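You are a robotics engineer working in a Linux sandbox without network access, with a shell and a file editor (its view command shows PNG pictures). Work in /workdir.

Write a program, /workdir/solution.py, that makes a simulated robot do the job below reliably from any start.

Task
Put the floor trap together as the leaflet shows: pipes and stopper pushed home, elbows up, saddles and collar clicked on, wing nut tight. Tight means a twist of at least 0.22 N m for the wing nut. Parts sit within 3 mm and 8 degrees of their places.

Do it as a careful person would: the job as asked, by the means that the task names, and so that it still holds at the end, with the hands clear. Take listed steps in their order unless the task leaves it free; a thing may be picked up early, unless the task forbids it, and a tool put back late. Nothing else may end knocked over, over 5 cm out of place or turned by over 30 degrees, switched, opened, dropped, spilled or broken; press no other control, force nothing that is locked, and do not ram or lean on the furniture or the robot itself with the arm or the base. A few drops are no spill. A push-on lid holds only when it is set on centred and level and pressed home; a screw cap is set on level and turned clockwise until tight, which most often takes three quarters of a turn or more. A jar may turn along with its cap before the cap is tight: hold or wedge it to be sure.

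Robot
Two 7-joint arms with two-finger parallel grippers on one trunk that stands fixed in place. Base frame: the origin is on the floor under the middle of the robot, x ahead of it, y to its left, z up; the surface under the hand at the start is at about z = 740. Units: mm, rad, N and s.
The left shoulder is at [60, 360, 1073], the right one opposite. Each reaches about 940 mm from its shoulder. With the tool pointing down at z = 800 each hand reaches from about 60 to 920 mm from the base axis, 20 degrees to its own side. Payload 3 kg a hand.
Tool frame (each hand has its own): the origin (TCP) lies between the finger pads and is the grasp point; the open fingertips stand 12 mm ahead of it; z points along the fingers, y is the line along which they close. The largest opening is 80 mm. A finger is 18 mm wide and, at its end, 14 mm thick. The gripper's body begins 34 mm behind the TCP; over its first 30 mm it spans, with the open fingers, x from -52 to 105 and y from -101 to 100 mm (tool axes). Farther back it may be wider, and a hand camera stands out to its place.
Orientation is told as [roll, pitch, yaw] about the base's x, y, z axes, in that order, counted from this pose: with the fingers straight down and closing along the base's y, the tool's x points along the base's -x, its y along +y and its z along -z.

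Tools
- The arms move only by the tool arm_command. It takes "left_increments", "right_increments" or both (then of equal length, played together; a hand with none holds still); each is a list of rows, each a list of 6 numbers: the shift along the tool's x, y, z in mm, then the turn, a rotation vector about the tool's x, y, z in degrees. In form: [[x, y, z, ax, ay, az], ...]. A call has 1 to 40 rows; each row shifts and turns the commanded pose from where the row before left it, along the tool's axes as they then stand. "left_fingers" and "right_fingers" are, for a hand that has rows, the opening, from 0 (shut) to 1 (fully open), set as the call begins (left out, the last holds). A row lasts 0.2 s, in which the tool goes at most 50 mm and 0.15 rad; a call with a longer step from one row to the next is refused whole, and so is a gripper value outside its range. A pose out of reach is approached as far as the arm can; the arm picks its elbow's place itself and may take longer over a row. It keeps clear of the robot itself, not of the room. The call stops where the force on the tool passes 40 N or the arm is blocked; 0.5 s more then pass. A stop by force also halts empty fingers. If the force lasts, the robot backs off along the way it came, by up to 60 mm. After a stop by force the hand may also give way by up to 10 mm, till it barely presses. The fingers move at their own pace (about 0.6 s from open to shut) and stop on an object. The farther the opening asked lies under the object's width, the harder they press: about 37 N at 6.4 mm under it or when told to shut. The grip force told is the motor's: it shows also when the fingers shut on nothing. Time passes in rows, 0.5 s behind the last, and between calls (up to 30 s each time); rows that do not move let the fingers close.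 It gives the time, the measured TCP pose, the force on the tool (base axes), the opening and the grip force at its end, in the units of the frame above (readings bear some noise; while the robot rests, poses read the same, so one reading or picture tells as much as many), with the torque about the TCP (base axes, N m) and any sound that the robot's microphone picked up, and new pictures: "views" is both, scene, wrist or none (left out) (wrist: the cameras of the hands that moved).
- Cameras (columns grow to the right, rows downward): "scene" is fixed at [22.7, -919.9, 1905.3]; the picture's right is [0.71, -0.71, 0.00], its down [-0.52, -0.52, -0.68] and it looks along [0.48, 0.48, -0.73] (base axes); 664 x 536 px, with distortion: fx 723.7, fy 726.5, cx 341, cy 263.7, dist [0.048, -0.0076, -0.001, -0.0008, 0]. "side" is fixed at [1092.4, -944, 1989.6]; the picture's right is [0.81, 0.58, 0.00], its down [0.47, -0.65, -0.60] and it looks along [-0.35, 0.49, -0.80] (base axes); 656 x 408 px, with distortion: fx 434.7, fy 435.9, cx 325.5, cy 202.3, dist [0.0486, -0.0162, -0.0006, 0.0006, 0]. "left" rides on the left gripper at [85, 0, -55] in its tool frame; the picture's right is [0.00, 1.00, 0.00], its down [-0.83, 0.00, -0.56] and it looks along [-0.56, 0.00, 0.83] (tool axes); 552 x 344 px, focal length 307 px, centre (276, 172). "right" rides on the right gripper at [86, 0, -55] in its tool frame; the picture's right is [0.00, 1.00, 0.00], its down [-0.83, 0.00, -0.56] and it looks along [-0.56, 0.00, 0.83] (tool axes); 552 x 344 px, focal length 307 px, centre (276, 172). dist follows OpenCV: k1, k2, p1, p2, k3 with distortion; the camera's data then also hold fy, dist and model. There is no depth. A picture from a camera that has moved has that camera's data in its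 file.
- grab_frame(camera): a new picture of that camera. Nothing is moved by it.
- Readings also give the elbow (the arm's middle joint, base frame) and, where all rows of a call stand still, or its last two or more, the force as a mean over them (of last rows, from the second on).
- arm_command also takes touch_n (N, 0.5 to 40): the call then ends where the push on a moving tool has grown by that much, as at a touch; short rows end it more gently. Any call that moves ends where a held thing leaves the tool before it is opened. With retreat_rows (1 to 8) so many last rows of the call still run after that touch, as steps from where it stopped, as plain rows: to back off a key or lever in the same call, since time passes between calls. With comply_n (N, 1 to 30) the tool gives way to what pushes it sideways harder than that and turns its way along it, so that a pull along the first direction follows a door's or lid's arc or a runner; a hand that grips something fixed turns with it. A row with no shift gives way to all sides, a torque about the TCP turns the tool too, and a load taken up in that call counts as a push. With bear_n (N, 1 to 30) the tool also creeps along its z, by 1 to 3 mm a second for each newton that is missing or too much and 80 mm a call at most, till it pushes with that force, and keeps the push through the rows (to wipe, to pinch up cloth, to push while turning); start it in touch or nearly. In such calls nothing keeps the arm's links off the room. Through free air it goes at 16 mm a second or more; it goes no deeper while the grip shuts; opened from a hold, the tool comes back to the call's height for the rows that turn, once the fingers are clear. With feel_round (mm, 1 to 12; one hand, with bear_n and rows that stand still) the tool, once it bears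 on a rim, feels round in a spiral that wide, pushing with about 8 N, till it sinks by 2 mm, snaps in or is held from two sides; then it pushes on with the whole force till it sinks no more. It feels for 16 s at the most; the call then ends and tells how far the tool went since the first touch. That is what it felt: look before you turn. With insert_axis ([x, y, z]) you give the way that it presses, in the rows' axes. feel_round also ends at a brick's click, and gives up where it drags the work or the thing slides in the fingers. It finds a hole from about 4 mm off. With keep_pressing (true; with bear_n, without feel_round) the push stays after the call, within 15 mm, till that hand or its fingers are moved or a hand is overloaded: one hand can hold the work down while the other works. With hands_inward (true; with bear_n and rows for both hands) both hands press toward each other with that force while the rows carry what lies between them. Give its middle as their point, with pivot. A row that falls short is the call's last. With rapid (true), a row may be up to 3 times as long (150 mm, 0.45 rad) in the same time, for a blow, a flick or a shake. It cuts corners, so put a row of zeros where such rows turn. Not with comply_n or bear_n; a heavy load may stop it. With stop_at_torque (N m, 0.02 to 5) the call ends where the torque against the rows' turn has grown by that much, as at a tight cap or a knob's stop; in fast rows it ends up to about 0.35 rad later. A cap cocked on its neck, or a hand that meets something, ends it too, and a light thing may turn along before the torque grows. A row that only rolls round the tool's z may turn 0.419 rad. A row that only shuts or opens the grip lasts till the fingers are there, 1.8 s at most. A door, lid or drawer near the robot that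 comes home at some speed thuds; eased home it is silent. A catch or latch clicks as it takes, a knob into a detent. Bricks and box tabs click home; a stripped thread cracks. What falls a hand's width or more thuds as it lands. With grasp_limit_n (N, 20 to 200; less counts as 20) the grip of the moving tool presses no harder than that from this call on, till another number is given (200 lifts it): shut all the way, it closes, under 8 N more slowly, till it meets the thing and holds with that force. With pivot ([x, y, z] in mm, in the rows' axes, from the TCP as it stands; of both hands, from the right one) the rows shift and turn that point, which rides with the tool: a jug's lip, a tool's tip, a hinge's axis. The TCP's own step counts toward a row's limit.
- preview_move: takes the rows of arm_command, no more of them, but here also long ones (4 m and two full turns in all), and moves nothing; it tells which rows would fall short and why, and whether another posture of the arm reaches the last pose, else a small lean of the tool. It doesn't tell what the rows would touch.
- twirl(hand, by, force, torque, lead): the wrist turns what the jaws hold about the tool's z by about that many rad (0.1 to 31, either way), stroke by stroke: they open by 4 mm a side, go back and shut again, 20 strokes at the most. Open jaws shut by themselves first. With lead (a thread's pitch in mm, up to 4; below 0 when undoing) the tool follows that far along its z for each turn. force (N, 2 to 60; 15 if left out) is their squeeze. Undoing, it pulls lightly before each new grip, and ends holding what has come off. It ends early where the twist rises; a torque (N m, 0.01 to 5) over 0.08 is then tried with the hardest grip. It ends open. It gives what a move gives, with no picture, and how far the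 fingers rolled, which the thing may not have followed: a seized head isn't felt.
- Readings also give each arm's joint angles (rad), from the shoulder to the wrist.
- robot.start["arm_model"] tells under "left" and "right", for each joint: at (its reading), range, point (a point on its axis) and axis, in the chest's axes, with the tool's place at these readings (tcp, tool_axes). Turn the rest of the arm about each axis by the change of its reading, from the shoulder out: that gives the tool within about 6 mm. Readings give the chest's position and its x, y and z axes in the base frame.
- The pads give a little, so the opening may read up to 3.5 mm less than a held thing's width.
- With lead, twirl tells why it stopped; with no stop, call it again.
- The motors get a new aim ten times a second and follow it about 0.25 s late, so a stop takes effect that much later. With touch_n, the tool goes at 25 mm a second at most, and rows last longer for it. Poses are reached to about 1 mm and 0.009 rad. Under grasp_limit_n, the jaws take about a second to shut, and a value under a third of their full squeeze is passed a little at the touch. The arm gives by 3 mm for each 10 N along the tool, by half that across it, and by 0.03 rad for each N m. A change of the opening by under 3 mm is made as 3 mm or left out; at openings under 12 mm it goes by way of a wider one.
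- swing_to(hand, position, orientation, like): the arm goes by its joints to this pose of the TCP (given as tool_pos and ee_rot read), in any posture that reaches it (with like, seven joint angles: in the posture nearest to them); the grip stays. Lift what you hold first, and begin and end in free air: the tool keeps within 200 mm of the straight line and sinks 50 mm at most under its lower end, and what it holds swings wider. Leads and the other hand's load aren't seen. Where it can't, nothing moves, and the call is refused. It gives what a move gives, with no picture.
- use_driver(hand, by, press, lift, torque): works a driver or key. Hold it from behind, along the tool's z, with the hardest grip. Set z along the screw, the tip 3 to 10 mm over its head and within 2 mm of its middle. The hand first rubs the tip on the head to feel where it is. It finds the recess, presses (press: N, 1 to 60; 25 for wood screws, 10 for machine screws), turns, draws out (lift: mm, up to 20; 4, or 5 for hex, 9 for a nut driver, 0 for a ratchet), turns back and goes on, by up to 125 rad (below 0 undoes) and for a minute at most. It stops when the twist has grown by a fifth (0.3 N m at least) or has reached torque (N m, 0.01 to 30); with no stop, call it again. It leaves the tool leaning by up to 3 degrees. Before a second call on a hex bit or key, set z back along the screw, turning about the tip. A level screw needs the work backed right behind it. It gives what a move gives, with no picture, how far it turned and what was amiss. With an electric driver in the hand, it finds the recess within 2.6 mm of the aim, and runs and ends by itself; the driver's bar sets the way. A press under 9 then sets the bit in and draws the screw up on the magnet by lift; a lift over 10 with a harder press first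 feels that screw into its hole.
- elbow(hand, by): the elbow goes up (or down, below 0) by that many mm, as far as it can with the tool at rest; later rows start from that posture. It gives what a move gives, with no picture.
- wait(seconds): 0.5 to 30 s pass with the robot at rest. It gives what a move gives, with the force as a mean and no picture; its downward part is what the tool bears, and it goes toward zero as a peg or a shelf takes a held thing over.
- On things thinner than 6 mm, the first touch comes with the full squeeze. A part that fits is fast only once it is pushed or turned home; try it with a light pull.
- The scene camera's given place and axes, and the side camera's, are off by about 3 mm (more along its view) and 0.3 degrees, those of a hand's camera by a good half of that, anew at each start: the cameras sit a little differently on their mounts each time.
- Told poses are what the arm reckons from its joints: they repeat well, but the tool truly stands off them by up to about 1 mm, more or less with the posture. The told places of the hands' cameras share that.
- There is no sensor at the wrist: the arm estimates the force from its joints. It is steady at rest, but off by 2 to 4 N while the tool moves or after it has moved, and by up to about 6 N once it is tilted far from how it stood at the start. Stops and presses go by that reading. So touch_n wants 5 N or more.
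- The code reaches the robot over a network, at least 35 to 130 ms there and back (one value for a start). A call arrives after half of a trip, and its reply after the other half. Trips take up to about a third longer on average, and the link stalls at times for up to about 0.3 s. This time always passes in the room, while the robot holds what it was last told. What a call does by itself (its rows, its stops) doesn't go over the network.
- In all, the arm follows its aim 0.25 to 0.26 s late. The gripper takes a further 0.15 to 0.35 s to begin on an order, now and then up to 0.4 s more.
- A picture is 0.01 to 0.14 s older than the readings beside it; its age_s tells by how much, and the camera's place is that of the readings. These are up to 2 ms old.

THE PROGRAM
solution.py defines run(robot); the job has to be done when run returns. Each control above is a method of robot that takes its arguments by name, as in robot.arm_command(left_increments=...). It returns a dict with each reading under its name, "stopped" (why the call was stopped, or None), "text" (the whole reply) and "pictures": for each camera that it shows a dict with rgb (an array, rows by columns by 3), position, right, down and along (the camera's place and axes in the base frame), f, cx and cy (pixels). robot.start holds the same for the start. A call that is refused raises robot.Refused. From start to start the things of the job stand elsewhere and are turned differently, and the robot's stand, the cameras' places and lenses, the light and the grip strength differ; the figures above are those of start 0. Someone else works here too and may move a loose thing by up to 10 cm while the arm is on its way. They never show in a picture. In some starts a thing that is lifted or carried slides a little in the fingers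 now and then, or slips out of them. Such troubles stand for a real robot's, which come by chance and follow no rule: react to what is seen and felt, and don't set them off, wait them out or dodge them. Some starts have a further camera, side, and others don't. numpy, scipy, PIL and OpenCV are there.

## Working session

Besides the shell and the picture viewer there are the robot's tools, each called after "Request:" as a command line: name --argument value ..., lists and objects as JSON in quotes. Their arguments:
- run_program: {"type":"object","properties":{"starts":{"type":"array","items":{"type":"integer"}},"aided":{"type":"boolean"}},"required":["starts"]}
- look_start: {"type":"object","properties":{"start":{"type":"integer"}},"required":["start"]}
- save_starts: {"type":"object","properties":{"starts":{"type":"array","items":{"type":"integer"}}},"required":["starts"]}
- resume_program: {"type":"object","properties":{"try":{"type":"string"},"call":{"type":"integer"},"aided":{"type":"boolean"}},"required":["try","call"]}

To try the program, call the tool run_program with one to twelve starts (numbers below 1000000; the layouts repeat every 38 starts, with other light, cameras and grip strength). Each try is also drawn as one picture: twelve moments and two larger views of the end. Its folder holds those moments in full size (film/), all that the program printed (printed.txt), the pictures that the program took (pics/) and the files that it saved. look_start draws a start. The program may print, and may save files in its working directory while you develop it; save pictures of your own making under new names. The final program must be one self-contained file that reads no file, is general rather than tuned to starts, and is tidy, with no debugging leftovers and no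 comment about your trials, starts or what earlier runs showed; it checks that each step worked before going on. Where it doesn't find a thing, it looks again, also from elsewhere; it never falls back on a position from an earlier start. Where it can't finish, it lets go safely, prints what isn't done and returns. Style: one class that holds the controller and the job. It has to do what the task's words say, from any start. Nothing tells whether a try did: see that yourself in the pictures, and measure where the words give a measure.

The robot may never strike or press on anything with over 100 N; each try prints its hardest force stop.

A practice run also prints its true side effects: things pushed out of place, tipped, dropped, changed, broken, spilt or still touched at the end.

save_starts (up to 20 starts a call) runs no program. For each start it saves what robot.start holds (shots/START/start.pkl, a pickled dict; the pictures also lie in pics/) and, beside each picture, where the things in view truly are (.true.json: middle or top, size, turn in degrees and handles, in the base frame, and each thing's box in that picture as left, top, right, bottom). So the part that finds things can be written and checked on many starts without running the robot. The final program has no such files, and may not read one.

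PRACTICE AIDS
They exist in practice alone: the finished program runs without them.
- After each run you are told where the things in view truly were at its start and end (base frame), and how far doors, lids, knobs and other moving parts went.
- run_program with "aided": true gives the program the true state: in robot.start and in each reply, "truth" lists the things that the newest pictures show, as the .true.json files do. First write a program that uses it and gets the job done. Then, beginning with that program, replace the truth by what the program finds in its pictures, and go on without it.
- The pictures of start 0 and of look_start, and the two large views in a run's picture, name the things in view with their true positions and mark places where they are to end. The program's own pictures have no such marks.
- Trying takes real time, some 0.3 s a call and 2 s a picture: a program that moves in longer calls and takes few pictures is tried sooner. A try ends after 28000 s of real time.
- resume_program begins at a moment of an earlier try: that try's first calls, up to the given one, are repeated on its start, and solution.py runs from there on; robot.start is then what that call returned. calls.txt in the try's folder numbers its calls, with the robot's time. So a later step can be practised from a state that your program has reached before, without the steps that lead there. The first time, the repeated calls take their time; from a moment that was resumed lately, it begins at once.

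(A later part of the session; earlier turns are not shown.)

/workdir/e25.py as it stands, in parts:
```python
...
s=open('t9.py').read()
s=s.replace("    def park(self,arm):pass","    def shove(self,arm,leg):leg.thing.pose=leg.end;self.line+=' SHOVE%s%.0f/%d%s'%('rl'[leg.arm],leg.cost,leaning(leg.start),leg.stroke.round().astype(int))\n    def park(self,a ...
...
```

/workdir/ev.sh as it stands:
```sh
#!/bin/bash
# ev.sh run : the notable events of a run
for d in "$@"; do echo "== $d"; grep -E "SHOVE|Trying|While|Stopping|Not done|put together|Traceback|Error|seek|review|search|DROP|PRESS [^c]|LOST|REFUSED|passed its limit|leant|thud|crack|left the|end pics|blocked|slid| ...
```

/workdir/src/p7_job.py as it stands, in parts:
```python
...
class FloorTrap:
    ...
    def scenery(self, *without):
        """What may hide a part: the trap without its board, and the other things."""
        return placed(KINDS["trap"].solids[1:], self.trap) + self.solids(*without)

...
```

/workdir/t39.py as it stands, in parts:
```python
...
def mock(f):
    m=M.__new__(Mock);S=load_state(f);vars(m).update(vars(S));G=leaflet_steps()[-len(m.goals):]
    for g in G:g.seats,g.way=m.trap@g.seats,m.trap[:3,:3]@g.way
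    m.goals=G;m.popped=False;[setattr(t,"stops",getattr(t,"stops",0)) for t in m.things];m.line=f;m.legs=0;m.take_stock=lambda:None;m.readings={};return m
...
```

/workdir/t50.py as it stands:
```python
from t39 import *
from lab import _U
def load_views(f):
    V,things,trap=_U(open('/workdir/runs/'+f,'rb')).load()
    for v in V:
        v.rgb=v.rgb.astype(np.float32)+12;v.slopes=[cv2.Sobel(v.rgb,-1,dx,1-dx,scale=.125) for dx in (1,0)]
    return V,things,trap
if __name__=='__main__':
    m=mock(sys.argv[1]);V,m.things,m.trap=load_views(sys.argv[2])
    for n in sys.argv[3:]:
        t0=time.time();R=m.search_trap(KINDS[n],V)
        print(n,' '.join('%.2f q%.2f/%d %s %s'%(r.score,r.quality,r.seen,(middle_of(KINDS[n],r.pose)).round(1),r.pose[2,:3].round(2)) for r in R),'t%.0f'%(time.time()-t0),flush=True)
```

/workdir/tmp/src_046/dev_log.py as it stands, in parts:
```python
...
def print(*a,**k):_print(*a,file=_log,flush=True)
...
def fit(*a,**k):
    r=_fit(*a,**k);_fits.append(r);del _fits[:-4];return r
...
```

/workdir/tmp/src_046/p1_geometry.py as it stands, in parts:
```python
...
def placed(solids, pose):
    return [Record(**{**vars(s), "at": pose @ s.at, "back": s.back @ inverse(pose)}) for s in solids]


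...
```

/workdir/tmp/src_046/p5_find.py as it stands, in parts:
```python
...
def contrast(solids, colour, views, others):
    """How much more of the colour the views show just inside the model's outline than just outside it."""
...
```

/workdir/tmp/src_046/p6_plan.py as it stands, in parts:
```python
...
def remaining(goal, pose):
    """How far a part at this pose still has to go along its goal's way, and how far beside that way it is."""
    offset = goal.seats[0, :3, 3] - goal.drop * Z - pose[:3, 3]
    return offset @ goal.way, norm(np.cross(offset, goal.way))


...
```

Request:
run_program --starts '[124,125,126,127,128,129,130,131,132,133,134,135]'

```text
start 124: the program ran to its end; ended at 2905 s after 1358 calls; force stops 0; side effects: none; picture: runs/046_start124/film.png
truly, at the start (base frame, mm): test bung middle [577.0, 231.0, 756.0], turned -179.0 degrees; test bung middle [862.0, 122.0, 756.0], turned 45.0 degrees; test bung middle [900.0, 340.0, 756.0], turned -6.0 degrees; siphon baffle middle [781.0, -305.0, 787.0], turned -90.0 degrees; sealing lid middle [677.0, -436.0, 752.0], turned -97.0 degrees; inlet branch middle [559.0, 338.0, 777.0], turned -175.0 degrees; pipe saddle middle [554.0, -294.0, 748.0], turned 141.0 degrees; inlet branch middle [639.0, 388.0, 777.0], turned 172.0 degrees; pipe saddle middle [556.0, -428.0, 748.0], turned 17.0 degrees; inlet branch middle [643.0, 225.0, 777.0], turned -179.0 degrees; pipe saddle middle [838.0, -62.0, 769.0], turned 16.0 degrees; blanking stopper middle [802.0, 247.0, 763.0], turned 154.0 degrees; outlet pipe middle [818.0, 344.0, 772.0], turned -180.0 degrees; riser collar middle [898.0, -459.0, 759.0], turned -106.0 degrees; wing nut middle [643.0, -312.0, 750.0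], turned -77.0 degrees
truly, at the end (base frame, mm): test bung middle [744.0, 118.0, 831.0], turned 90.0 degrees; test bung middle [743.0, -178.0, 831.0], turned 91.0 degrees; test bung middle [568.0, -122.0, 831.0], turned 89.0 degrees; siphon baffle middle [719.0, -30.0, 830.0], turned 90.0 degrees; sealing lid middle [696.0, -30.0, 892.0], turned -9.0 degrees; inlet branch middle [732.0, 83.0, 791.0], turned 162.0 degrees; pipe saddle middle [727.0, -128.0, 784.0], turned -72.0 degrees; inlet branch middle [598.0, -100.0, 791.0], turned -54.0 degrees; pipe saddle middle [612.0, -91.0, 784.0], turned -144.0 degrees; inlet branch middle [732.0, -144.0, 791.0], turned 18.0 degrees; pipe saddle middle [727.0, 68.0, 784.0], turned 72.0 degrees; blanking stopper middle [630.0, 17.0, 777.0], turned -126.0 degrees; outlet pipe middle [804.0, -30.0, 814.0], turned 90.0 degrees; riser collar middle [695.0, -30.0, 868.0], turned 15.0 degrees; wing nut middle [695.0, -30.0, 915.0], turned -11.0 degrees

start 125: the program ran to its end; ended at 1276 s after 720 calls; force stops 0; side effects: none; picture: runs/046_start125/film.png
truly, at the start (base frame, mm): test bung middle [827.0, 73.0, 756.0], turned -2.0 degrees; test bung middle [533.0, 195.0, 756.0], turned -50.0 degrees; test bung middle [671.0, 199.0, 756.0], turned 169.0 degrees; siphon baffle middle [731.0, -355.0, 787.0], turned -90.0 degrees; sealing lid middle [610.0, -486.0, 752.0], turned -93.0 degrees; inlet branch middle [486.0, 308.0, 777.0], turned -179.0 degrees; pipe saddle middle [512.0, -329.0, 748.0], turned 161.0 degrees; inlet branch middle [569.0, 310.0, 777.0], turned 168.0 degrees; pipe saddle middle [664.0, -353.0, 748.0], turned -165.0 degrees; inlet branch middle [664.0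, 318.0, 777.0], turned -167.0 degrees; pipe saddle middle [511.0, -613.0, 748.0], turned -37.0 degrees; blanking stopper middle [860.0, 155.0, 763.0], turned -151.0 degrees; outlet pipe middle [768.0, 295.0, 772.0], turned -180.0 degrees; riser collar middle [832.0, -510.0, 759.0], turned 23.0 degrees; wing nut middle [673.0, -600.0, 750.0], turned 41.0 degrees; leaflet middle [946.0, -198.0, 873.0], turned -94.0 degrees
truly, at the end (base frame, mm): test bung middle [693.0, -229.0, 832.0], turned -88.0 degrees; test bung middle [519.0, -172.0, 831.0], turned -90.0 degrees; test bung middle [693.0, 68.0, 831.0], turned 90.0 degrees; siphon baffle middle [669.0, -81.0, 830.0], turned 90.0 degrees; sealing lid middle [645.0, -80.0, 892.0], turned -4.0 degrees; inlet branch middle [548.0, -150.0, 791.0], turned -54.0 degrees; pipe saddle middle [677.0, 18.0, 784.0], turned 71.0 degrees; inlet branch middle [682.0, 33.0, 791.0], turned 162.0 degrees; pipe saddle middle [677.0, -178.0, 784.0], turned 108.0 degrees; inlet branch middle [682.0, -194.0, 791.0], turned 18.0 degrees; pipe saddle middle [562.0, -141.0, 784.0], turned -144.0 degrees; blanking stopper middle [580.0, -33.0, 777.0], turned -126.0 degrees; outlet pipe middle [754.0, -80.0, 814.0], turned 90.0 degrees; riser collar middle [645.0, -80.0, 868.0], turned -17.0 degrees; wing nut middle [645.0, -80.0, 915.0], turned 159.0 degrees

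start 126: the program ran to its end; ended at 1949 s after 1040 calls; force stops 0; side effects: none; picture: runs/046_start126/film.png
truly, at the start (base frame, mm): test bung middle [521.0, 288.0, 756.0], turned -14.0 degrees; test bung middle [704.0, 309.0, 756.0], turned 170.0 degrees; test bung middle [908.0, 464.0, 756.0], turned -31.0 degrees; siphon baffle middle [781.0, -205.0, 787.0], turned -90.0 degrees; sealing lid middle [671.0, -356.0, 752.0], turned -82.0 degrees; inlet branch middle [557.0, 396.0, 777.0], turned 175.0 degrees; pipe saddle middle [553.0, -298.0, 748.0], turned -168.0 degrees; inlet branch middle [644.0, 463.0, 777.0], turned -169.0 degrees; pipe saddle middle [855.0, -184.0, 748.0], turned 165.0 degrees; inlet branch middle [730.0, 451.0, 777.0], turned 171.0 degrees; pipe saddle middle [677.0, -197.0, 748.0], turned 120.0 degrees; blanking stopper middle [778.0, 342.0, 763.0], turned 164.0 degrees; outlet pipe middle [818.0, 444.0, 772.0], turned -180.0 degrees; riser collar middle [930.0, -309.0, 759.0], turned 176.0 degrees; wing nut middle [558.0, -431.0, 750.0], turned -150.0 degrees
truly, at the end (base frame, mm): test bung middle [743.0, 218.0, 832.0], turned 90.0 degrees; test bung middle [744.0, -79.0, 832.0], turned 89.0 degrees; test bung middle [569.0, -22.0, 832.0], turned -89.0 degrees; siphon baffle middle [719.0, 70.0, 830.0], turned -90.0 degrees; sealing lid middle [695.0, 69.0, 892.0], turned -86.0 degrees; inlet branch middle [732.0, -44.0, 791.0], turned 18.0 degrees; pipe saddle middle [612.0, 9.0, 784.0], turned -144.0 degrees; inlet branch middle [732.0, 183.0, 791.0], turned 162.0 degrees; pipe saddle middle [727.0, 168.0, 784.0], turned 71.0 degrees; inlet branch middle [598.0, 0.0, 791.0], turned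 -54.0 degrees; pipe saddle middle [727.0, -28.0, 784.0], turned 108.0 degrees; blanking stopper middle [630.0, 117.0, 777.0], turned -126.0 degrees; outlet pipe middle [804.0, 70.0, 814.0], turned 90.0 degrees; riser collar middle [695.0, 70.0, 868.0], turned 152.0 degrees; wing nut middle [695.0, 70.0, 915.0], turned -111.0 degrees

start 127: the program ran to its end; ended at 1474 s after 773 calls; force stops 0; side effects: none; picture: runs/046_start127/film.png
truly, at the start (base frame, mm): test bung middle [524.0, 227.0, 756.0], turned -101.0 degrees; test bung middle [604.0, 173.0, 756.0], turned -77.0 degrees; test bung middle [830.0, 55.0, 756.0], turned -44.0 degrees; siphon baffle middle [732.0, -355.0, 787.0], turned -90.0 degrees; sealing lid middle [558.0, -517.0, 752.0], turned 149.0 degrees; inlet branch middle [511.0, 344.0, 777.0], turned 174.0 degrees; pipe saddle middle [590.0, -319.0, 748.0], turned -79.0 degrees; inlet branch middle [596.0, 284.0, 777.0], turned -179.0 degrees; pipe saddle middle [459.0, -297.0, 748.0], turned -136.0 degrees; inlet branch middle [685.0, 261.0, 777.0], turned -169.0 degrees; pipe saddle middle [824.0, -222.0, 769.0], turned 173.0 degrees; blanking stopper middle [767.0, 192.0, 763.0], turned 164.0 degrees; outlet pipe middle [768.0, 295.0, 772.0], turned -180.0 degrees; riser collar middle [736.0, -553.0, 759.0], turned 116.0 degrees; wing nut middle [602.0, -383.0, 750.0], turned -177.0 degrees
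truly, at the end (base frame, mm): test bung middle [519.0, -172.0, 831.0], turned -86.0 degrees; test bung middle [693.0, 69.0, 832.0], turned -91.0 degrees; test bung middle [693.0, -228.0, 831.0], turned -89.0 degrees; siphon baffle middle [669.0, -80.0, 830.0], turned 90.0 degrees; sealing lid middle [645.0, -79.0, 892.0], turned 176.0 degrees; inlet branch middle [548.0, -150.0, 791.0], turned -54.0 degrees; pipe saddle middle [677.0, 18.0, 784.0], turned 72.0 degrees; inlet branch middle [682.0, 34.0, 791.0], turned 162.0 degrees; pipe saddle middle [562.0, -141.0, 784.0], turned -144.0 degrees; inlet branch middle [682.0, -194.0, 791.0], turned 18.0 degrees; pipe saddle middle [677.0, -178.0, 784.0], turned -72.0 degrees; blanking stopper middle [580.0, -33.0, 777.0], turned -126.0 degrees; outlet pipe middle [754.0, -80.0, 814.0], turned 90.0 degrees; riser collar middle [645.0, -80.0, 868.0], turned -26.0 degrees; wing nut middle [645.0, -80.0, 915.0], turned 164.0 degrees

start 128: the program ran to its end; ended at 1493 s after 813 calls; force stops 0; side effects: none; picture: runs/046_start128/film.png
truly, at the start (base frame, mm): test bung middle [611.0, 168.0, 756.0], turned -165.0 degrees; test bung middle [776.0, 92.0, 756.0], turned -121.0 degrees; test bung middle [794.0, -70.0, 756.0], turned 111.0 degrees; siphon baffle middle [731.0, -355.0, 787.0], turned -90.0 degrees; sealing lid middle [630.0, -575.0, 752.0], turned -34.0 degrees; inlet branch middle [519.0, 284.0, 777.0], turned -171.0 degrees; pipe saddle middle [488.0, -573.0, 748.0], turned -73.0 degrees; inlet branch middle [604.0, 337.0, 777.0], turned 178.0 degrees; pipe saddle middle [840.0, -356.0, 748.0], turned 177.0 degrees; inlet branch middle [685.0, 274.0, 777.0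], turned -177.0 degrees; pipe saddle middle [635.0, -397.0, 748.0], turned -71.0 degrees; blanking stopper middle [728.0, 165.0, 763.0], turned 167.0 degrees; outlet pipe middle [768.0, 295.0, 772.0], turned -180.0 degrees; riser collar middle [871.0, -502.0, 759.0], turned 38.0 degrees; wing nut middle [564.0, -468.0, 750.0], turned -176.0 degrees
truly, at the end (base frame, mm): test bung middle [694.0, 69.0, 831.0], turned -90.0 degrees; test bung middle [694.0, -229.0, 832.0], turned 91.0 degrees; test bung middle [518.0, -172.0, 832.0], turned 89.0 degrees; siphon baffle middle [669.0, -80.0, 830.0], turned 90.0 degrees; sealing lid middle [645.0, -79.0, 892.0], turned 53.0 degrees; inlet branch middle [682.0, 33.0, 791.0], turned 162.0 degrees; pipe saddle middle [562.0, -141.0, 784.0], turned -144.0 degrees; inlet branch middle [548.0, -150.0, 791.0], turned -54.0 degrees; pipe saddle middle [677.0, 18.0, 784.0], turned 72.0 degrees; inlet branch middle [682.0, -194.0, 791.0], turned 18.0 degrees; pipe saddle middle [677.0, -178.0, 784.0], turned -72.0 degrees; blanking stopper middle [580.0, -33.0, 777.0], turned -126.0 degrees; outlet pipe middle [754.0, -80.0, 814.0], turned 90.0 degrees; riser collar middle [645.0, -80.0, 868.0], turned 75.0 degrees; wing nut middle [645.0, -80.0, 915.0], turned -80.0 degrees

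start 129: the program ran to its end; ended at 1376 s after 771 calls; force stops 0; side effects: none; picture: runs/046_start129/film.png
truly, at the start (base frame, mm): test bung middle [682.0, 225.0, 756.0], turned -101.0 degrees; test bung middle [594.0, 220.0, 756.0], turned -50.0 degrees; test bung middle [807.0, 89.0, 756.0], turned -120.0 degrees; siphon baffle middle [731.0, -305.0, 787.0], turned -90.0 degrees; sealing lid middle [645.0, -541.0, 752.0], turned 171.0 degrees; inlet branch middle [515.0, 304.0, 777.0], turned -177.0 degrees; pipe saddle middle [632.0, -337.0, 748.0], turned -129.0 degrees; inlet branch middle [587.0, 361.0, 777.0], turned -176.0 degrees; pipe saddle middle [877.0, -315.0, 748.0], turned 39.0 degrees; inlet branch middle [689.0, 361.0, 777.0], turned -176.0 degrees; pipe saddle middle [821.0, -164.0, 748.0], turned -139.0 degrees; blanking stopper middle [823.0, 226.0, 763.0], turned -174.0 degrees; outlet pipe middle [768.0, 345.0, 772.0], turned -180.0 degrees; riser collar middle [885.0, -477.0, 759.0], turned 177.0 degrees; wing nut middle [528.0, -306.0, 750.0], turned -41.0 degrees
truly, at the end (base frame, mm): test bung middle [694.0, 118.0, 831.0], turned 90.0 degrees; test bung middle [519.0, -122.0, 831.0], turned -90.0 degrees; test bung middle [694.0, -179.0, 832.0], turned -89.0 degrees; siphon baffle middle [669.0, -31.0, 830.0], turned 90.0 degrees; sealing lid middle [645.0, -31.0, 892.0], turned -102.0 degrees; inlet branch middle [682.0, -144.0, 791.0], turned 18.0 degrees; pipe saddle middle [677.0, 68.0, 784.0], turned 72.0 degrees; inlet branch middle [548.0, -100.0, 791.0], turned -54.0 degrees; pipe saddle middle [562.0, -91.0, 784.0], turned -144.0 degrees; inlet branch middle [682.0, 83.0,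 791.0], turned 162.0 degrees; pipe saddle middle [677.0, -128.0, 784.0], turned -72.0 degrees; blanking stopper middle [580.0, 17.0, 777.0], turned -126.0 degrees; outlet pipe middle [754.0, -30.0, 814.0], turned 90.0 degrees; riser collar middle [645.0, -30.0, 868.0], turned -25.0 degrees; wing nut middle [645.0, -30.0, 915.0], turned -105.0 degrees

start 130: the program ran to its end; ended at 1406 s after 790 calls; force stops 0; side effects: none; picture: runs/046_start130/film.png
truly, at the start (base frame, mm): test bung middle [637.0, 316.0, 756.0], turned -109.0 degrees; test bung middle [840.0, 145.0, 756.0], turned 17.0 degrees; test bung middle [846.0, 219.0, 756.0], turned -67.0 degrees; siphon baffle middle [781.0, -205.0, 787.0], turned -90.0 degrees; sealing lid middle [669.0, -430.0, 752.0], turned 164.0 degrees; inlet branch middle [538.0, 473.0, 777.0], turned 173.0 degrees; pipe saddle middle [565.0, -280.0, 748.0], turned -116.0 degrees; inlet branch middle [634.0, 433.0, 777.0], turned -167.0 degrees; pipe saddle middle [887.0, -137.0, 748.0], turned -11.0 degrees; inlet branch middle [728.0, 388.0, 777.0], turned 171.0 degrees; pipe saddle middle [552.0, -432.0, 748.0], turned 31.0 degrees; blanking stopper middle [828.0, 309.0, 763.0], turned -164.0 degrees; outlet pipe middle [818.0, 444.0, 772.0], turned -180.0 degrees; riser collar middle [951.0, -341.0, 759.0], turned -67.0 degrees; wing nut middle [631.0, -181.0, 750.0], turned -115.0 degrees
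truly, at the end (base frame, mm): test bung middle [569.0, -22.0, 832.0], turned 89.0 degrees; test bung middle [744.0, -79.0, 831.0], turned 88.0 degrees; test bung middle [743.0, 218.0, 832.0], turned 92.0 degrees; siphon baffle middle [719.0, 70.0, 830.0], turned 90.0 degrees; sealing lid middle [695.0, 71.0, 892.0], turned -107.0 degrees; inlet branch middle [598.0, 0.0, 791.0], turned -54.0 degrees; pipe saddle middle [727.0, 168.0, 784.0], turned 71.0 degrees; inlet branch middle [732.0, 183.0, 791.0], turned 162.0 degrees; pipe saddle middle [727.0, -28.0, 784.0], turned -72.0 degrees; inlet branch middle [732.0, -44.0, 791.0], turned 18.0 degrees; pipe saddle middle [612.0, 9.0, 784.0], turned 36.0 degrees; blanking stopper middle [630.0, 117.0, 777.0], turned -126.0 degrees; outlet pipe middle [804.0, 70.0, 814.0], turned 90.0 degrees; riser collar middle [695.0, 70.0, 868.0], turned -67.0 degrees; wing nut middle [695.0, 70.0, 915.0], turned 124.0 degrees

start 131: the program ran to its end; ended at 1504 s after 829 calls; force stops 0; side effects: none; picture: runs/046_start131/film.png
truly, at the start (base frame, mm): test bung middle [525.0, 236.0, 756.0], turned -96.0 degrees; test bung middle [820.0, 82.0, 756.0], turned -5.0 degrees; test bung middle [734.0, 228.0, 756.0], turned 86.0 degrees; siphon baffle middle [732.0, -305.0, 787.0], turned -90.0 degrees; sealing lid middle [591.0, -491.0, 752.0], turned -108.0 degrees; inlet branch middle [519.0, 356.0, 777.0], turned -168.0 degrees; pipe saddle middle [539.0, -273.0, 748.0], turned -134.0 degrees; inlet branch middle [603.0, 307.0, 777.0], turned 175.0 degrees; pipe saddle middle [875.0, -271.0, 748.0], turned 60.0 degrees; inlet branch middle [681.0, 338.0, 777.0], turned -177.0 degrees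; pipe saddle middle [465.0, -472.0, 748.0], turned 174.0 degrees; blanking stopper middle [801.0, 201.0, 763.0], turned -174.0 degrees; outlet pipe middle [768.0, 345.0, 772.0], turned -180.0 degrees; riser collar middle [892.0, -433.0, 759.0], turned 73.0 degrees; wing nut middle [529.0, -360.0, 750.0], turned -58.0 degrees
truly, at the end (base frame, mm): test bung middle [520.0, -122.0, 831.0], turned 90.0 degrees; test bung middle [693.0, -178.0, 831.0], turned -88.0 degrees; test bung middle [693.0, 119.0, 832.0], turned -90.0 degrees; sealing lid middle [645.0, -31.0, 892.0], turned -50.0 degrees; inlet branch middle [548.0, -100.0, 791.0], turned -54.0 degrees; pipe saddle middle [677.0, -128.0, 784.0], turned -72.0 degrees; inlet branch middle [682.0, -144.0, 791.0], turned 18.0 degrees; pipe saddle middle [677.0, 68.0, 784.0], turned 72.0 degrees; inlet branch middle [682.0, 84.0, 791.0], turned 162.0 degrees; pipe saddle middle [562.0, -91.0, 784.0], turned -144.0 degrees; blanking stopper middle [580.0, 17.0, 777.0], turned -126.0 degrees; outlet pipe middle [754.0, -30.0, 814.0], turned 90.0 degrees; riser collar middle [645.0, -30.0, 868.0], turned 71.0 degrees; wing nut middle [645.0, -30.0, 915.0], turned -86.0 degrees

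start 132: the program ran to its end; ended at 1379 s after 768 calls; force stops 0; side effects: none; picture: runs/046_start132/film.png
truly, at the start (base frame, mm): test bung middle [508.0, 376.0, 756.0], turned -177.0 degrees; test bung middle [647.0, 135.0, 756.0], turned -161.0 degrees; test bung middle [822.0, 74.0, 756.0], turned -31.0 degrees; siphon baffle middle [731.0, -355.0, 787.0], turned -90.0 degrees; sealing lid middle [653.0, -508.0, 752.0], turned 22.0 degrees; inlet branch middle [509.0, 184.0, 777.0], turned 169.0 degrees; pipe saddle middle [658.0, -336.0, 748.0], turned 178.0 degrees; inlet branch middle [597.0, 270.0, 777.0], turned 174.0 degrees; pipe saddle middle [576.0, -376.0, 748.0], turned -2.0 degrees; inlet branch middle [692.0, 256.0, 777.0], turned 179.0 degrees; pipe saddle middle [810.0, -198.0, 748.0], turned 174.0 degrees; blanking stopper middle [829.0, 187.0, 763.0], turned 171.0 degrees; outlet pipe middle [768.0, 295.0, 772.0], turned -180.0 degrees; riser collar middle [901.0, -400.0, 759.0], turned -47.0 degrees; wing nut middle [468.0, -363.0, 750.0], turned -31.0 degrees
truly, at the end (base frame, mm): test bung middle [519.0, -172.0, 831.0], turned -90.0 degrees; test bung middle [692.0, 69.0, 831.0], turned 88.0 degrees; test bung middle [693.0, -229.0, 832.0], turned -90.0 degrees; siphon baffle middle [669.0, -81.0, 830.0], turned 90.0 degrees; sealing lid middle [645.0, -80.0, 892.0], turned 172.0 degrees; inlet branch middle [682.0, -194.0, 791.0], turned 18.0 degrees; pipe saddle middle [677.0, 18.0, 784.0], turned 72.0 degrees; inlet branch middle [548.0, -150.0, 791.0], turned -54.0 degrees; pipe saddle middle [562.0, -141.0, 784.0], turned -144.0 degrees; inlet branch middle [682.0, 33.0, 791.0],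 turned 162.0 degrees; pipe saddle middle [677.0, -178.0, 784.0], turned -72.0 degrees; blanking stopper middle [580.0, -33.0, 777.0], turned -126.0 degrees; outlet pipe middle [754.0, -80.0, 814.0], turned 90.0 degrees; riser collar middle [645.0, -80.0, 868.0], turned -6.0 degrees; wing nut middle [645.0, -80.0, 915.0], turned 91.0 degrees

start 133: the program ran to its end; ended at 1806 s after 997 calls; force stops 0; side effects: none; picture: runs/046_start133/film.png
truly, at the start (base frame, mm): test bung middle [590.0, 238.0, 756.0], turned 45.0 degrees; test bung middle [837.0, 82.0, 756.0], turned -5.0 degrees; test bung middle [687.0, 264.0, 756.0], turned 14.0 degrees; siphon baffle middle [731.0, -305.0, 787.0], turned -90.0 degrees; sealing lid middle [633.0, -528.0, 752.0], turned -163.0 degrees; inlet branch middle [496.0, 245.0, 777.0], turned -168.0 degrees; pipe saddle middle [585.0, -275.0, 748.0], turned 32.0 degrees; inlet branch middle [592.0, 381.0, 777.0], turned -172.0 degrees; pipe saddle middle [533.0, -389.0, 748.0], turned -20.0 degrees; inlet branch middle [672.0, 376.0, 777.0], turned -173.0 degrees; pipe saddle middle [802.0, -163.0, 748.0], turned -3.0 degrees; blanking stopper middle [828.0, 229.0, 763.0], turned -156.0 degrees; outlet pipe middle [768.0, 345.0, 772.0], turned -180.0 degrees; riser collar middle [906.0, -454.0, 759.0], turned 44.0 degrees; wing nut middle [475.0, -478.0, 750.0], turned -58.0 degrees
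truly, at the end (base frame, mm): test bung middle [519.0, -122.0, 831.0], turned 90.0 degrees; test bung middle [694.0, -179.0, 831.0], turned -89.0 degrees; test bung middle [694.0, 118.0, 831.0], turned -90.0 degrees; siphon baffle middle [669.0, -31.0, 830.0], turned 90.0 degrees; sealing lid middle [645.0, -30.0, 892.0], turned -107.0 degrees; inlet branch middle [548.0, -100.0, 791.0], turned -54.0 degrees; pipe saddle middle [677.0, 68.0, 784.0], turned 72.0 degrees; inlet branch middle [682.0, 83.0, 791.0], turned 162.0 degrees; pipe saddle middle [562.0, -91.0, 784.0], turned -144.0 degrees; inlet branch middle [682.0, -144.0, 791.0], turned 18.0 degrees; pipe saddle middle [677.0, -128.0, 784.0], turned -72.0 degrees; blanking stopper middle [580.0, 17.0, 777.0], turned -126.0 degrees; outlet pipe middle [754.0, -30.0, 814.0], turned 90.0 degrees; riser collar middle [645.0, -30.0, 868.0], turned 79.0 degrees; wing nut middle [645.0, -30.0, 915.0], turned -41.0 degrees

start 134: the program ran to its end; ended at 2580 s after 1337 calls; force stops 0; side effects: none; picture: runs/046_start134/film.png
truly, at the start (base frame, mm): test bung middle [562.0, 331.0, 756.0], turned -76.0 degrees; test bung middle [735.0, 315.0, 756.0], turned 136.0 degrees; test bung middle [874.0, 173.0, 756.0], turned 171.0 degrees; siphon baffle middle [782.0, -205.0, 787.0], turned -90.0 degrees; sealing lid middle [665.0, -358.0, 752.0], turned 95.0 degrees; inlet branch middle [567.0, 457.0, 777.0], turned -178.0 degrees; pipe saddle middle [561.0, -207.0, 748.0], turned -56.0 degrees; inlet branch middle [657.0, 438.0, 777.0], turned 175.0 degrees; pipe saddle middle [862.0, 0.0, 748.0], turned 5.0 degrees; inlet branch middle [746.0, 474.0, 777.0], turned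 179.0 degrees; pipe saddle middle [689.0, -213.0, 748.0], turned -44.0 degrees; blanking stopper middle [846.0, 255.0, 763.0], turned -151.0 degrees; outlet pipe middle [818.0, 445.0, 772.0], turned -180.0 degrees; riser collar middle [948.0, -307.0, 759.0], turned 94.0 degrees; wing nut middle [563.0, -388.0, 750.0], turned -48.0 degrees
truly, at the end (base frame, mm): test bung middle [569.0, -22.0, 831.0], turned -90.0 degrees; test bung middle [743.0, 218.0, 831.0], turned 90.0 degrees; test bung middle [744.0, -78.0, 831.0], turned 90.0 degrees; siphon baffle middle [719.0, 70.0, 830.0], turned 90.0 degrees; sealing lid middle [695.0, 70.0, 892.0], turned -103.0 degrees; inlet branch middle [732.0, 184.0, 791.0], turned 162.0 degrees; pipe saddle middle [727.0, 168.0, 784.0], turned -108.0 degrees; inlet branch middle [732.0, -44.0, 791.0], turned 18.0 degrees; pipe saddle middle [612.0, 9.0, 784.0], turned -144.0 degrees; inlet branch middle [598.0, 0.0, 791.0], turned -54.0 degrees; pipe saddle middle [727.0, -28.0, 784.0], turned 108.0 degrees; blanking stopper middle [630.0, 117.0, 777.0], turned -126.0 degrees; outlet pipe middle [804.0, 70.0, 814.0], turned 90.0 degrees; riser collar middle [695.0, 70.0, 868.0], turned -179.0 degrees; wing nut middle [695.0, 70.0, 915.0], turned -19.0 degrees

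start 135: the program ran to its end; ended at 1591 s after 853 calls; force stops 0; side effects: none; picture: runs/046_start135/film.png
truly, at the start (base frame, mm): test bung middle [557.0, 278.0, 756.0], turned -70.0 degrees; test bung middle [660.0, 280.0, 756.0], turned -178.0 degrees; test bung middle [855.0, 134.0, 756.0], turned 79.0 degrees; siphon baffle middle [782.0, -255.0, 787.0], turned -90.0 degrees; sealing lid middle [645.0, -504.0, 752.0], turned -2.0 degrees; inlet branch middle [554.0, 428.0, 777.0], turned 169.0 degrees; pipe saddle middle [878.0, -336.0, 748.0], turned -103.0 degrees; inlet branch middle [642.0, 429.0, 777.0], turned -173.0 degrees; pipe saddle middle [861.0, -220.0, 748.0], turned 92.0 degrees; inlet branch middle [729.0, 393.0, 777.0], turned -178.0 degrees; pipe saddle middle [672.0, -276.0, 748.0], turned 82.0 degrees; blanking stopper middle [770.0, 278.0, 763.0], turned 151.0 degrees; outlet pipe middle [818.0, 395.0, 772.0], turned -180.0 degrees; riser collar middle [866.0, -483.0, 759.0], turned 95.0 degrees; wing nut middle [550.0, -202.0, 750.0], turned 6.0 degrees
truly, at the end (base frame, mm): test bung middle [569.0, -72.0, 831.0], turned -90.0 degrees; test bung middle [744.0, 168.0, 831.0], turned 90.0 degrees; test bung middle [743.0, -128.0, 832.0], turned -90.0 degrees; siphon baffle middle [719.0, 19.0, 830.0], turned -90.0 degrees; sealing lid middle [696.0, 20.0, 892.0], turned -33.0 degrees; inlet branch middle [598.0, -50.0, 791.0], turned -54.0 degrees; pipe saddle middle [612.0, -41.0, 784.0], turned -144.0 degrees; inlet branch middle [732.0, 134.0, 791.0], turned 162.0 degrees; pipe saddle middle [727.0, -78.0, 784.0], turned -72.0 degrees; inlet branch middle [732.0, -94.0, 791.0], turned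 18.0 degrees; pipe saddle middle [727.0, 118.0, 784.0], turned 72.0 degrees; blanking stopper middle [630.0, 67.0, 777.0], turned -126.0 degrees; outlet pipe middle [804.0, 20.0, 814.0], turned 90.0 degrees; riser collar middle [695.0, 20.0, 868.0], turned 117.0 degrees; wing nut middle [695.0, 20.0, 915.0], turned -54.0 degrees
```

```bash
cd /workdir; for d in 046_start12{4..9} 046_start13{0..5}; do N=24 W=105 ./ev.sh $d | grep -v "put together\|search [a-z]* \(24\|4\) \(0\.[6-9]\|1\.\)\|review lost\|held thing left"; done
```

```text
== 046_start124
Trying again: the baffle is not in its place.
#167 t370 search baffle 4 
#183 t406 search ON TRAP baffle 4 0.49[719 -21 830][-0. -0. 1.]
#199 t463 search baffle 4 
#243 t553 search baffle 11 
#289 t645 search baffle 12 
#289 t645 seek baffle [719. -30. 830.] tilt 2
Trying again: the branch slipped out of the fingers.
#553 t1129 seek branch [745. 293. 763.] tilt 89
#587 t1229 seek branch [649. 319. 777.] tilt 1
Trying again: the saddle slipped out of the fingers.
#721 t1503 search saddle 4 0.18[606 -72 758][-0.6 0.8 0.1]
#737 t1555 search ON TRAP saddle 4 0.52[ 727 -128 785][0. 0. 1.]
#753 t1614 search saddle 4 0.21[648 33 772][-0.3 -0.6 -0.8]
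#793 t1715 search saddle 11 0.27[711 119 782][-0. -0.4 -0.9]
#808 t1762 search saddle 4 0.27[591 -67 771][-0.7 -0.6 0.4]
#854 t1874 search saddle 12 0.24[711 114 778][-0.1 -0.7 -0.8]
#868 t1920 search saddle 4 0.28[583 -72 771][-0.6 -0.6 0.5]
== 046_start125
#720 t1276 end pics 102 cpu 101
== 046_start126
Trying again: the stopper is not where it was.
#187 t394 seek stopper [839. 352. 762.] tilt 1
Trying again: the branch slipped out of the fingers.
#359 t713 seek branch [700. 480. 763.] tilt 89
#428 t849 seek branch [590. 582. 777.] tilt 0
Trying again: the saddle slipped out of the fingers.
#664 t1302 seek saddle [600. 181. 760.] tilt 1
#1040 t1950 end pics 166 cpu 202
== 046_start127
#773 t1474 end pics 108 cpu 103
== 046_start128
#813 t1493 end pics 111 cpu 111
== 046_start129
Trying again: the fingers missed the nut.
#665 t1174 seek nut [ 491. -354. 749.] tilt 1
#771 t1376 end pics 108 cpu 117
== 046_start130
#98 t198 search branch 24 0.26[816 442 776][0.1 0. 1. ]
#790 t1406 end pics 108 cpu 115
== 046_start131
#829 t1504 end pics 115 cpu 105
== 046_start132
#768 t1379 end pics 106 cpu 106
== 046_start133
Trying again: the branch slipped out of the fingers.
#251 t511 seek branch [477. 207. 767.] tilt 89
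#376 t756 seek branch [ 650. -384. 777.] tilt 0
#997 t1806 end pics 136 cpu 168
== 046_start134
Trying again: the branch slipped out of the fingers.
#341 t666 seek branch [715. 420. 763.] tilt 89
#409 t799 seek branch [592. 586. 777.] tilt 0
Trying again: the saddle is not where it was.
#481 t951 seek saddle [ 612. -453. 748.] tilt 0
Trying again: the saddle slipped out of the fingers.
#572 t1145 seek saddle [ 693. -211. 747.] tilt 0
Trying again: the saddle slipped out of the fingers.
#729 t1466 seek saddle [711. 494. 747.] tilt 1
Trying again: the collar slipped out of the fingers.
== 046_start135
#853 t1590 end pics 120 cpu 112
```

```bash
cd /workdir && grep -n "" runs/046_start124/log.txt | sed -n '4,42p' | cut -c1-150; echo ...; grep -A28 "#868" runs/046_start124/log.txt | cut -c1-150; ls runs/046_start124/*baffle*
```

```text
4:   left mount [-0.42, 0.17, -0.49, -0.08, 0.08, 0.01] bias [ 0.1 -0.1 -0.2]
5:   lea[1004   23  873] lid[ 677 -435  752] bra[639 388 776] bra[559 338 776] bra[643 224 776] out[817 344 771] sto[802 248 763] col[ 897 -459  759] 
6:#98 t204 TAKE saddle r [838. -61. 769.] cost 8.1 w28 lean 10>10 sw [0. 0. 0.] [ 600. -360.  740.]
7:    descend plan [0.373, 1.26, -0.005, 0.787, -0.016, 0.921, -3.032] [ True] now [0.349, 1.169, 0.04, 0.85, -0.065, 0.949, -3.016] wrist dist 794.9
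8:   seen [ 0.4 -0.2 -0.2] q0.53 w 27.0
9:   held [ 0.2 -0.1  0.3  0.  -0.  -0.1] q 0.53/191 0.54/190
10:   #113 arm_command r [ 594.3 -360.4  799.7] F[1 1 0] T-0.03 w27.0 row 12 (right): F changed by as much as was asked; the commanded pose now lies o
11:#116 t270 TAKE baffle r [ 781. -305.  787.] cost 0.5 w32 lean 8>10 sw [0. 0. 0.] home
12:   seen [0.8 0.6 0.3] q0.49 w 31.3
13:   held [-0.  -0.1 -1.3 -0.1  0.  -0.1] q 0.71/122 0.76/121
14:   seat [ 0.  -0.3 -0.3] q0.53/373
15:   held [-0.3 -0.   2.1 -0.  -0.  -0. ] q 0.67/119 0.71/120
16:   seat [ 0.  -0.2  0.1] q0.50/394
17:   #133 enter r [719.7 -30.4 893.2] F[2 0 0] T0.04 w31.3  
18:   ahead 0.0 True
19:   push False calls 0 F [2.4 0.5 0.3] ahead 0.0
20:   verify [-0.3  5.3  0.2  0.1  0.3  0. ] q0.40/224
21:Trying again: the baffle is not in its place.
22:#167 t370 search baffle 4 
23:#183 t406 search ON TRAP baffle 4 0.49[719 -21 830][-0. -0.  1.]
24:#199 t463 search baffle 4 
25:#243 t553 search baffle 11 
26:#289 t645 search baffle 12 
27:#289 t645 seek baffle [719. -30. 830.] tilt 2
28:#289 t645 TAKE baffle r [719. -30. 830.] cost 0.5 w32 lean 10>10 sw [0. 0. 0.] home
29:   seen [-0.   0.   0.2] q0.37 w 31.3
30:   held [-0.1 -0.1 -2.4  0.1  0.   0.5] q 0.72/122 0.74/123
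31:   seat [ 0.1 -0.  -0.1] q0.54/370
32:   held [ 0.2  0.  -0.4  0.  -0.  -0. ] q 0.60/125 0.68/124
33:   seat [ 0.1 -0.2  0. ] q0.50/409
34:   #310 enter r [719.8 -30.3 888.7] F[ 2  1 -2] T0.20 w31.3  
35:   ahead -0.8 True
36:   push False calls 0 F [ 1.9  0.9 -1.7] ahead -0.8
37:   short -0.1
38:   verify [-0.3  0.2 -0.1  0.1  0.4  0.1] q0.45/85
39:#314 t706 TAKE outlet l [817. 344. 771.] cost 7.0 w50 lean 2>3 sw [0. 0. 0.] [600. 100. 779.]
40:   seen [ 0.1  0.3 -0.1] q0.68 w 48.7
41:   held [ 0.4  0.  -0.9 -0.  -0.  -0.6] q 0.73/329 0.74/326
42:   #331 arm_command l [602.4 100.5 781.8] F[0 0 3] T0.02 w48.7 row 11 (left): F changed by as much as was asked; the commanded pose now lies on the
...
#868 t1920 search saddle 4 0.28[583 -72 771][-0.6 -0.6  0.5]
#868 t1920 seek saddle [ 727. -128.  785.] tilt 1
#868 t1920 TAKE saddle r [ 727. -128.  785.] cost 0.9 w28 lean 11>10 sw [0. 0. 0.] home
   seen [ 0.5 -0.6 -0.7] q0.65 w 27.0
   held [-0.4 -0.1  0.2 -0.   0.  -0.2] q 0.49/211 0.49/218
   seat [-0.2  0.4 -0.3] q0.59/287
   held [-0.8  0.   0.5 -0.  -0.  -0.1] q 0.34/215 0.34/215
   seat [-0.2  0.2 -0.4] q0.61/303
   #889 enter r [ 727.1 -129.5  817.7] F[ 2  0 -1] T-0.09 w27.0  
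   ahead 2.9 True
   #898 arm_command r [ 727.6 -129.2  815.4] F[-3  0 12] T-0.04 w27.0  heard: snap
   push True calls 9 F [-2.7  0.1 12. ] ahead 0.6
#901 t1997 TAKE saddle r [ 600. -360.  769.] cost 6.8 w28 lean 0>0 sw [0. 0. 0.] [640. 120. 752.]
   seen [ 0.2 -0.   0.1] q0.50 w 27.0
   held [-0.7 -0.1  7.1 -0.1 -0.6 -0.1] q 0.19/183 0.55/194
   #915 arm_command r [640.2 120.  818.3] F[ 2  1 -1] T0.01 w26.7 row 12 (right): F changed by as much as was asked; the commanded pose now lies on th
#918 t2031 TAKE saddle l [640. 120. 781.] cost 0.8 w28 lean 10>10 sw [0. 0. 0.] home
   seen [ 0.2 -0.9 -0.1] q0.48 w 27.0
   held [-0.7 -0.   0.3 -0.3  0.  -0.1] q 0.54/216 0.54/214
   seat [-0.1 -0.2 -0.3] q0.56/319
   held [ 0.4 -0.1 -0.3  0.1 -0.  -0.1] q 0.44/212 0.44/215
   seat [-0.4 -0.1 -0.3] q0.62/349
   #939 enter l [727.2  68.7 817.1] F[ 0 -1  1] T0.01 w27.0  
   ahead 2.4 True
   #950 arm_command l [727.5  69.  815.1] F[-7  3 23] T-0.08 w27.0  heard: snap
   push True calls 11 F [-7.   2.7 22.6] ahead 0.4
#953 t2090 TAKE saddle r [ 556. -428.  748.] cost 12.2 w28 lean 21>70 sw [0. 0. 0.] [620. 120. 752.]
   seen [0.2 0.  0.1] q0.58 w 27.0
   held [-0.7  0.   0.9 -0.   0.  -0. ] q 0.35/38 0.55/36
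   #970 arm_command r [610.1 120.  817. ] F[0 5 0] T-0.44 w26.7 row 3 (right): F changed by as much as was asked; the commanded pose now lies on the r
#990 t2169 search saddle 4 0.66[623 120 781][0. 0. 1.]
runs/046_start124/d0124_take_baffle.jpg
runs/046_start124/d0129_held_baffle.jpg
runs/046_start124/d0131_held_baffle.jpg
runs/046_start124/d0151_done_baffle.jpg
runs/046_start124/d0301_take_baffle.jpg
runs/046_start124/d0306_held_baffle.jpg
runs/046_start124/d0308_held_baffle.jpg
runs/046_start124/d0314_done_baffle.jpg
```

View /workdir/runs/046_start124/d0151_done_baffle.jpg

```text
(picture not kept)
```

```bash
cd /workdir && export OMP_NUM_THREADS=1 && sed -n 60,141p src/p4*.py; grep -h -A3 "push False calls 0" runs/04[46]*/log.txt | grep verify | head -30 | tr -s ' ' | tr '\n' ';'
```

```text
    offset = 0.5 * (after - before) / np.maximum(2 * across - before - after, 1e-6)
    return strength / (strength + 0.03), steps + np.clip(offset, -0.5, 0.5) * (steps[1] - steps[0])


def best_offsets(clarity, rates, weights, prior, generator):
    """The motion, in standard deviations, that brings most edge points onto peaks: by annealed random search."""
    count, middle = rates.shape[1], clarity.shape[1] // 2
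    mean, spread = np.zeros(count), np.eye(count) * 1.2
    rows = np.arange(len(rates))[:, None] * clarity.shape[1]
    for stage in range(6):
        tolerance = max(1.0, 0.22 * np.median(norm(rates @ spread))) / 0.7
        blurred = clarity.astype(np.float32)
        for _ in range(3):
            wider = cv2.GaussianBlur(clarity.astype(np.float32), (0, 1), tolerance, borderType=cv2.BORDER_CONSTANT)
            blurred = np.minimum(wider * tolerance * 2.5, cv2.dilate(blurred, np.ones((1, 2 * int(tolerance) + 1))))
        tries = mean + generator.standard_normal((900 if stage == 0 else 300, count)) @ spread.T
        tries[0], tries[1] = mean, 0
        columns = np.clip(rates @ tries.T / 0.7 + middle + 0.5, 0, 2 * middle).astype(int)
        scores = weights @ blurred.ravel()[rows + columns] / weights.sum() - prior * np.sum(tries ** 2, 1)
        best = tries[np.argsort(-scores)[:20]]
        mean = best[0]
        spread = np.linalg.cholesky((best - mean).T @ (best - mean) / 20 + 0.05 * spread @ spread.T)
    return mean


def fit(solids, pose, frame, leeway, views, others=(), rounds=3):
    """Moves a model, by about so many mm and degrees in a frame's axes, till its edges lie on those in the views."""
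    leeway = np.array(leeway, float)
    free, total, generator = leeway > 0, np.zeros(6), np.random.default_rng(0)
    result = Record(pose=pose, quality=0.0, seen=0.0, moved=total, information=np.zeros((6, 6)))
    for stage in range(rounds):
        model = placed(solids, result.pose)
        sights = [(view, visible_edges(view, model, others)) for view in views]
        sights = [(view, edges) for view, edges in sights if len(edges.points) > 3]
        if not sights:
            result.quality = 0.0
            break
        points, push, weights, slack = (np.concatenate([getattr(edges, name) for _, edges in sights])
                                        for name in ("points", "rates", "weights", "slack"))
        twist = np.radians(np.cross(points - frame[:3, 3] - frame[:3, :3] @ total[:3], push))
        full = np.c_[push @ frame[:3, :3], twist @ frame[:3, :3]]
        rates, scale = (full * leeway)[:, free], (1.0, 0.25, 0.0)[min(stage, 2)]
        reach = int(np.clip(3.5 * scale * norm(rates).max(), 7, 90))
        steps = 0.7 * np.arange(-reach, reach + 1)
        clarity, places = map(np.vstack, zip(*(edge_peaks(view, edges, steps) for view, edges in sights)))
        step = np.zeros(free.sum())
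        if scale:
            few = slice(None, None, 1 + len(rates) // 350)
            step = scale * best_offsets(clarity[few], scale * rates[few], weights[few], 0.004 * scale ** 2, generator)
        for width in (1.6, 1.3, 1.0, 1.0):
            gaps = places - (rates @ step)[:, None]
            support = clarity * np.exp(-0.5 * (gaps / (width * slack[:, None])) ** 2)
            pick = np.arange(len(gaps)), support.argmax(1)
            trust = weights * support[pick] / slack ** 2 * min(0.3, 60 / len(rates))
            normal = (rates.T * trust) @ rates + np.eye(len(step))
            step += np.linalg.solve(normal, rates.T @ (trust * gaps[pick]) - step - total[free] / leeway[free])
        total[free] += step * leeway[free]
        result = Record(pose=frame @ nudge(total) @ inverse(frame) @ pose, moved=total, seen=weights.sum(),
                        quality=weights @ support[pick] / weights.sum(), information=(full.T * trust) @ full)
    return result


def calibrate(views, trap):
    """From one hand's views of the trap: where its camera truly sits on the tool, and where the trap stands."""
    mount, doubt = np.zeros(6), np.array([3, 3, 3, 0.2, 0.2, 0.2, 9, 9, 0.5, 0.02, 0.02, 3])
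    for leeway in ([4, 4, 4, 0.4, 0.4, 1.0], [1.5, 1.5, 1.5, 0.4, 0.4, 0.5]):
        frame = trap @ shift(z=40)
        normal = np.diag(doubt ** -2.0)
        pull = -normal @ np.r_[mount, 0, 0, trap[2, 3] - TABLE - BOARD, 0, 0, 0]
        for view in views:
            view.pose = view.tool @ CAMERA @ nudge(mount)
            found = fit(KINDS["trap"].solids, trap, frame, leeway, [view])
            if found.quality > 0.25 and found.seen > 300:
                camera = inverse(frame) @ view.pose
                effects = [difference(np.eye(4), camera @ nudge(e) @ inverse(camera)) for e in np.eye(6) / 100]
                rates = np.c_[-100 * np.transpose(effects), np.eye(6)]
                noise = np.linalg.inv(found.information + 0.01 * np.eye(6)) + np.diag([0.25] * 3 + [0.05] * 3) ** 2
                normal += rates.T @ np.linalg.solve(noise, rates)
                pull += rates.T @ np.linalg.solve(noise, found.moved)
        step = np.linalg.solve(normal, pull)
        mount, trap = mount + step[:6], trap @ shift(*step[6:9]) @ turn(Z, step[11])
    return CAMERA @ nudge(mount), trap
 verify [-0.2 -0.9 -0.1 -0.1 -0. -0.9] q0.58/58; verify [-0.5 0.3 -0.1 -0.2 0.8 -0.1] q0.54/55; verify [-0.7 -1. 0.4 -0.7 0.7 0.2] q0.44/90; verify [ 0.4 -0.4 0.2 -0.1 0.2 -0.2] q0.55/57; verify [ 0.2 0.2 -0.2 0.1 -0.1 -0.1] q0.66/57; verify [-0.4 -0.2 -0. -0.7 0.5 0.1] q0.46/84; verify [-0.4 0.2 -0.2 -0.2 -0.5 -0.1] q0.62/58; verify [-0.1 0.2 -0.3 -0.2 -0.2 0.2] q0.65/54; verify [ 0.3 0.9 -0.1 0.3 -0.4 -0.1] q0.57/58; verify [-0.1 -0.2 0.5 -0.2 -0.1 -0.3] q0.61/55; verify [-0.9 0.3 -0. -0.1 0.8 0.4] q0.49/88; verify [-0.7 0.4 -0.1 -0.4 0.7 -0. ] q0.47/90; verify [-0.3 5.3 0.2 0.1 0.3 0. ] q0.40/224; verify [-0.3 0.2 -0.1 0.1 0.4 0.1] q0.45/85; verify [-1.1 0.4 -0.3 -0.2 0.6 0.2] q0.43/88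; verify [ 0.8 1. 0.4 0.5 -0.6 0.5] q0.50/101; verify [ 0.3 0.2 -0.2 -0.2 -0.1 -0.5] q0.65/59; verify [-0.6 -0.2 0. 0.2 0.3 0. ] q0.47/86; verify [-0.6 0.6 0.2 0.1 0.8 0.4] q0.38/88; verify [-0.4 0. -0.2 -0.4 0.6 0.1] q0.47/97; verify [-0.3 1.4 -0.1 0.5 0.3 0. ] q0.45/226; verify [-0.5 -0.2 0.4 -0.5 0.7 0.1] q0.47/85; verify [ 0.3 1. -0.3 0.2 0.1 -0.1] q0.63/58; verify [-0.4 0.7 0.1 0.4 0.7 -0.2] q0.44/102; verify [ 0.5 0.1 0.6 0.1 -0.7 0.3] q0.47/97;
```

```bash
cd /workdir && export OMP_NUM_THREADS=1 && cat > t57.py <<'EOF'
from t50 import *
for f in ('views_167','views_199'):
    V,things,trap=load_views('046_start124/%s.pkl'%f);m=mock('046_start124/state_116.pkl');m.things=things;m.trap=trap
    th=next(t for t in things if t.name=='baffle');k=th.kind;others=m.scenery(th);g=m.goals[0]
    for views in [V]+[[v] for v in V]:
        line=''
        for lw in ([1]*6,[2]*6,[5]*6,[1,1,5,2,2,2]):
            r=fit(k.solids,th.pose,th.pose,lw,views,others);c=contrast(placed(k.solids,r.pose),k.colour,views,others);line+=' | %.1f %.1f q%.2f c%.2f'%(*remaining(g,r.pose),r.quality,c)
        print(len(views),line)
EOF
python3 t57.py
```

```text
4  | -0.1 0.3 q0.48 c0.17 | -0.1 0.4 q0.47 c0.17 | -0.1 0.7 q0.47 c0.18 | -0.1 0.2 q0.48 c0.17
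1  | -0.0 0.8 q0.71 c0.12 | -0.2 1.1 q0.72 c0.11 | -0.3 1.4 q0.72 c0.11 | 0.3 0.7 q0.72 c0.11
1  | -0.1 0.2 q0.39 c0.12 | -1.1 4.4 q0.55 c0.32 | -0.2 5.2 q0.53 c0.31 | -0.1 0.2 q0.38 c0.12
1  | 0.2 0.3 q0.58 c0.17 | 0.5 0.3 q0.58 c0.17 | 1.0 0.7 q0.58 c0.17 | 0.7 0.3 q0.57 c0.17
1  | 0.0 0.1 q0.50 c0.22 | 0.1 0.4 q0.53 c0.24 | 0.3 2.4 q0.53 c0.23 | 0.7 0.1 q0.50 c0.25
4  | -0.2 0.0 q0.48 c0.18 | -0.3 0.2 q0.49 c0.18 | -0.3 5.8 q0.44 c0.19 | -0.3 0.1 q0.48 c0.18
1  | -0.1 0.6 q0.72 c0.17 | -0.1 0.8 q0.72 c0.16 | 0.0 0.9 q0.73 c0.15 | 0.1 0.6 q0.73 c0.17
1  | -0.1 0.1 q0.36 c0.15 | -1.4 4.9 q0.47 c0.25 | 1.0 5.7 q0.49 c0.15 | -0.1 0.0 q0.35 c0.15
1  | 0.0 0.5 q0.62 c0.17 | 0.1 0.7 q0.62 c0.17 | 1.0 1.4 q0.63 c0.17 | 0.1 0.5 q0.62 c0.17
1  | -0.0 0.1 q0.51 c0.16 | -0.0 0.3 q0.50 c0.16 | 2.5 2.7 q0.58 c0.17 | 1.6 0.3 q0.48 c0.17
```

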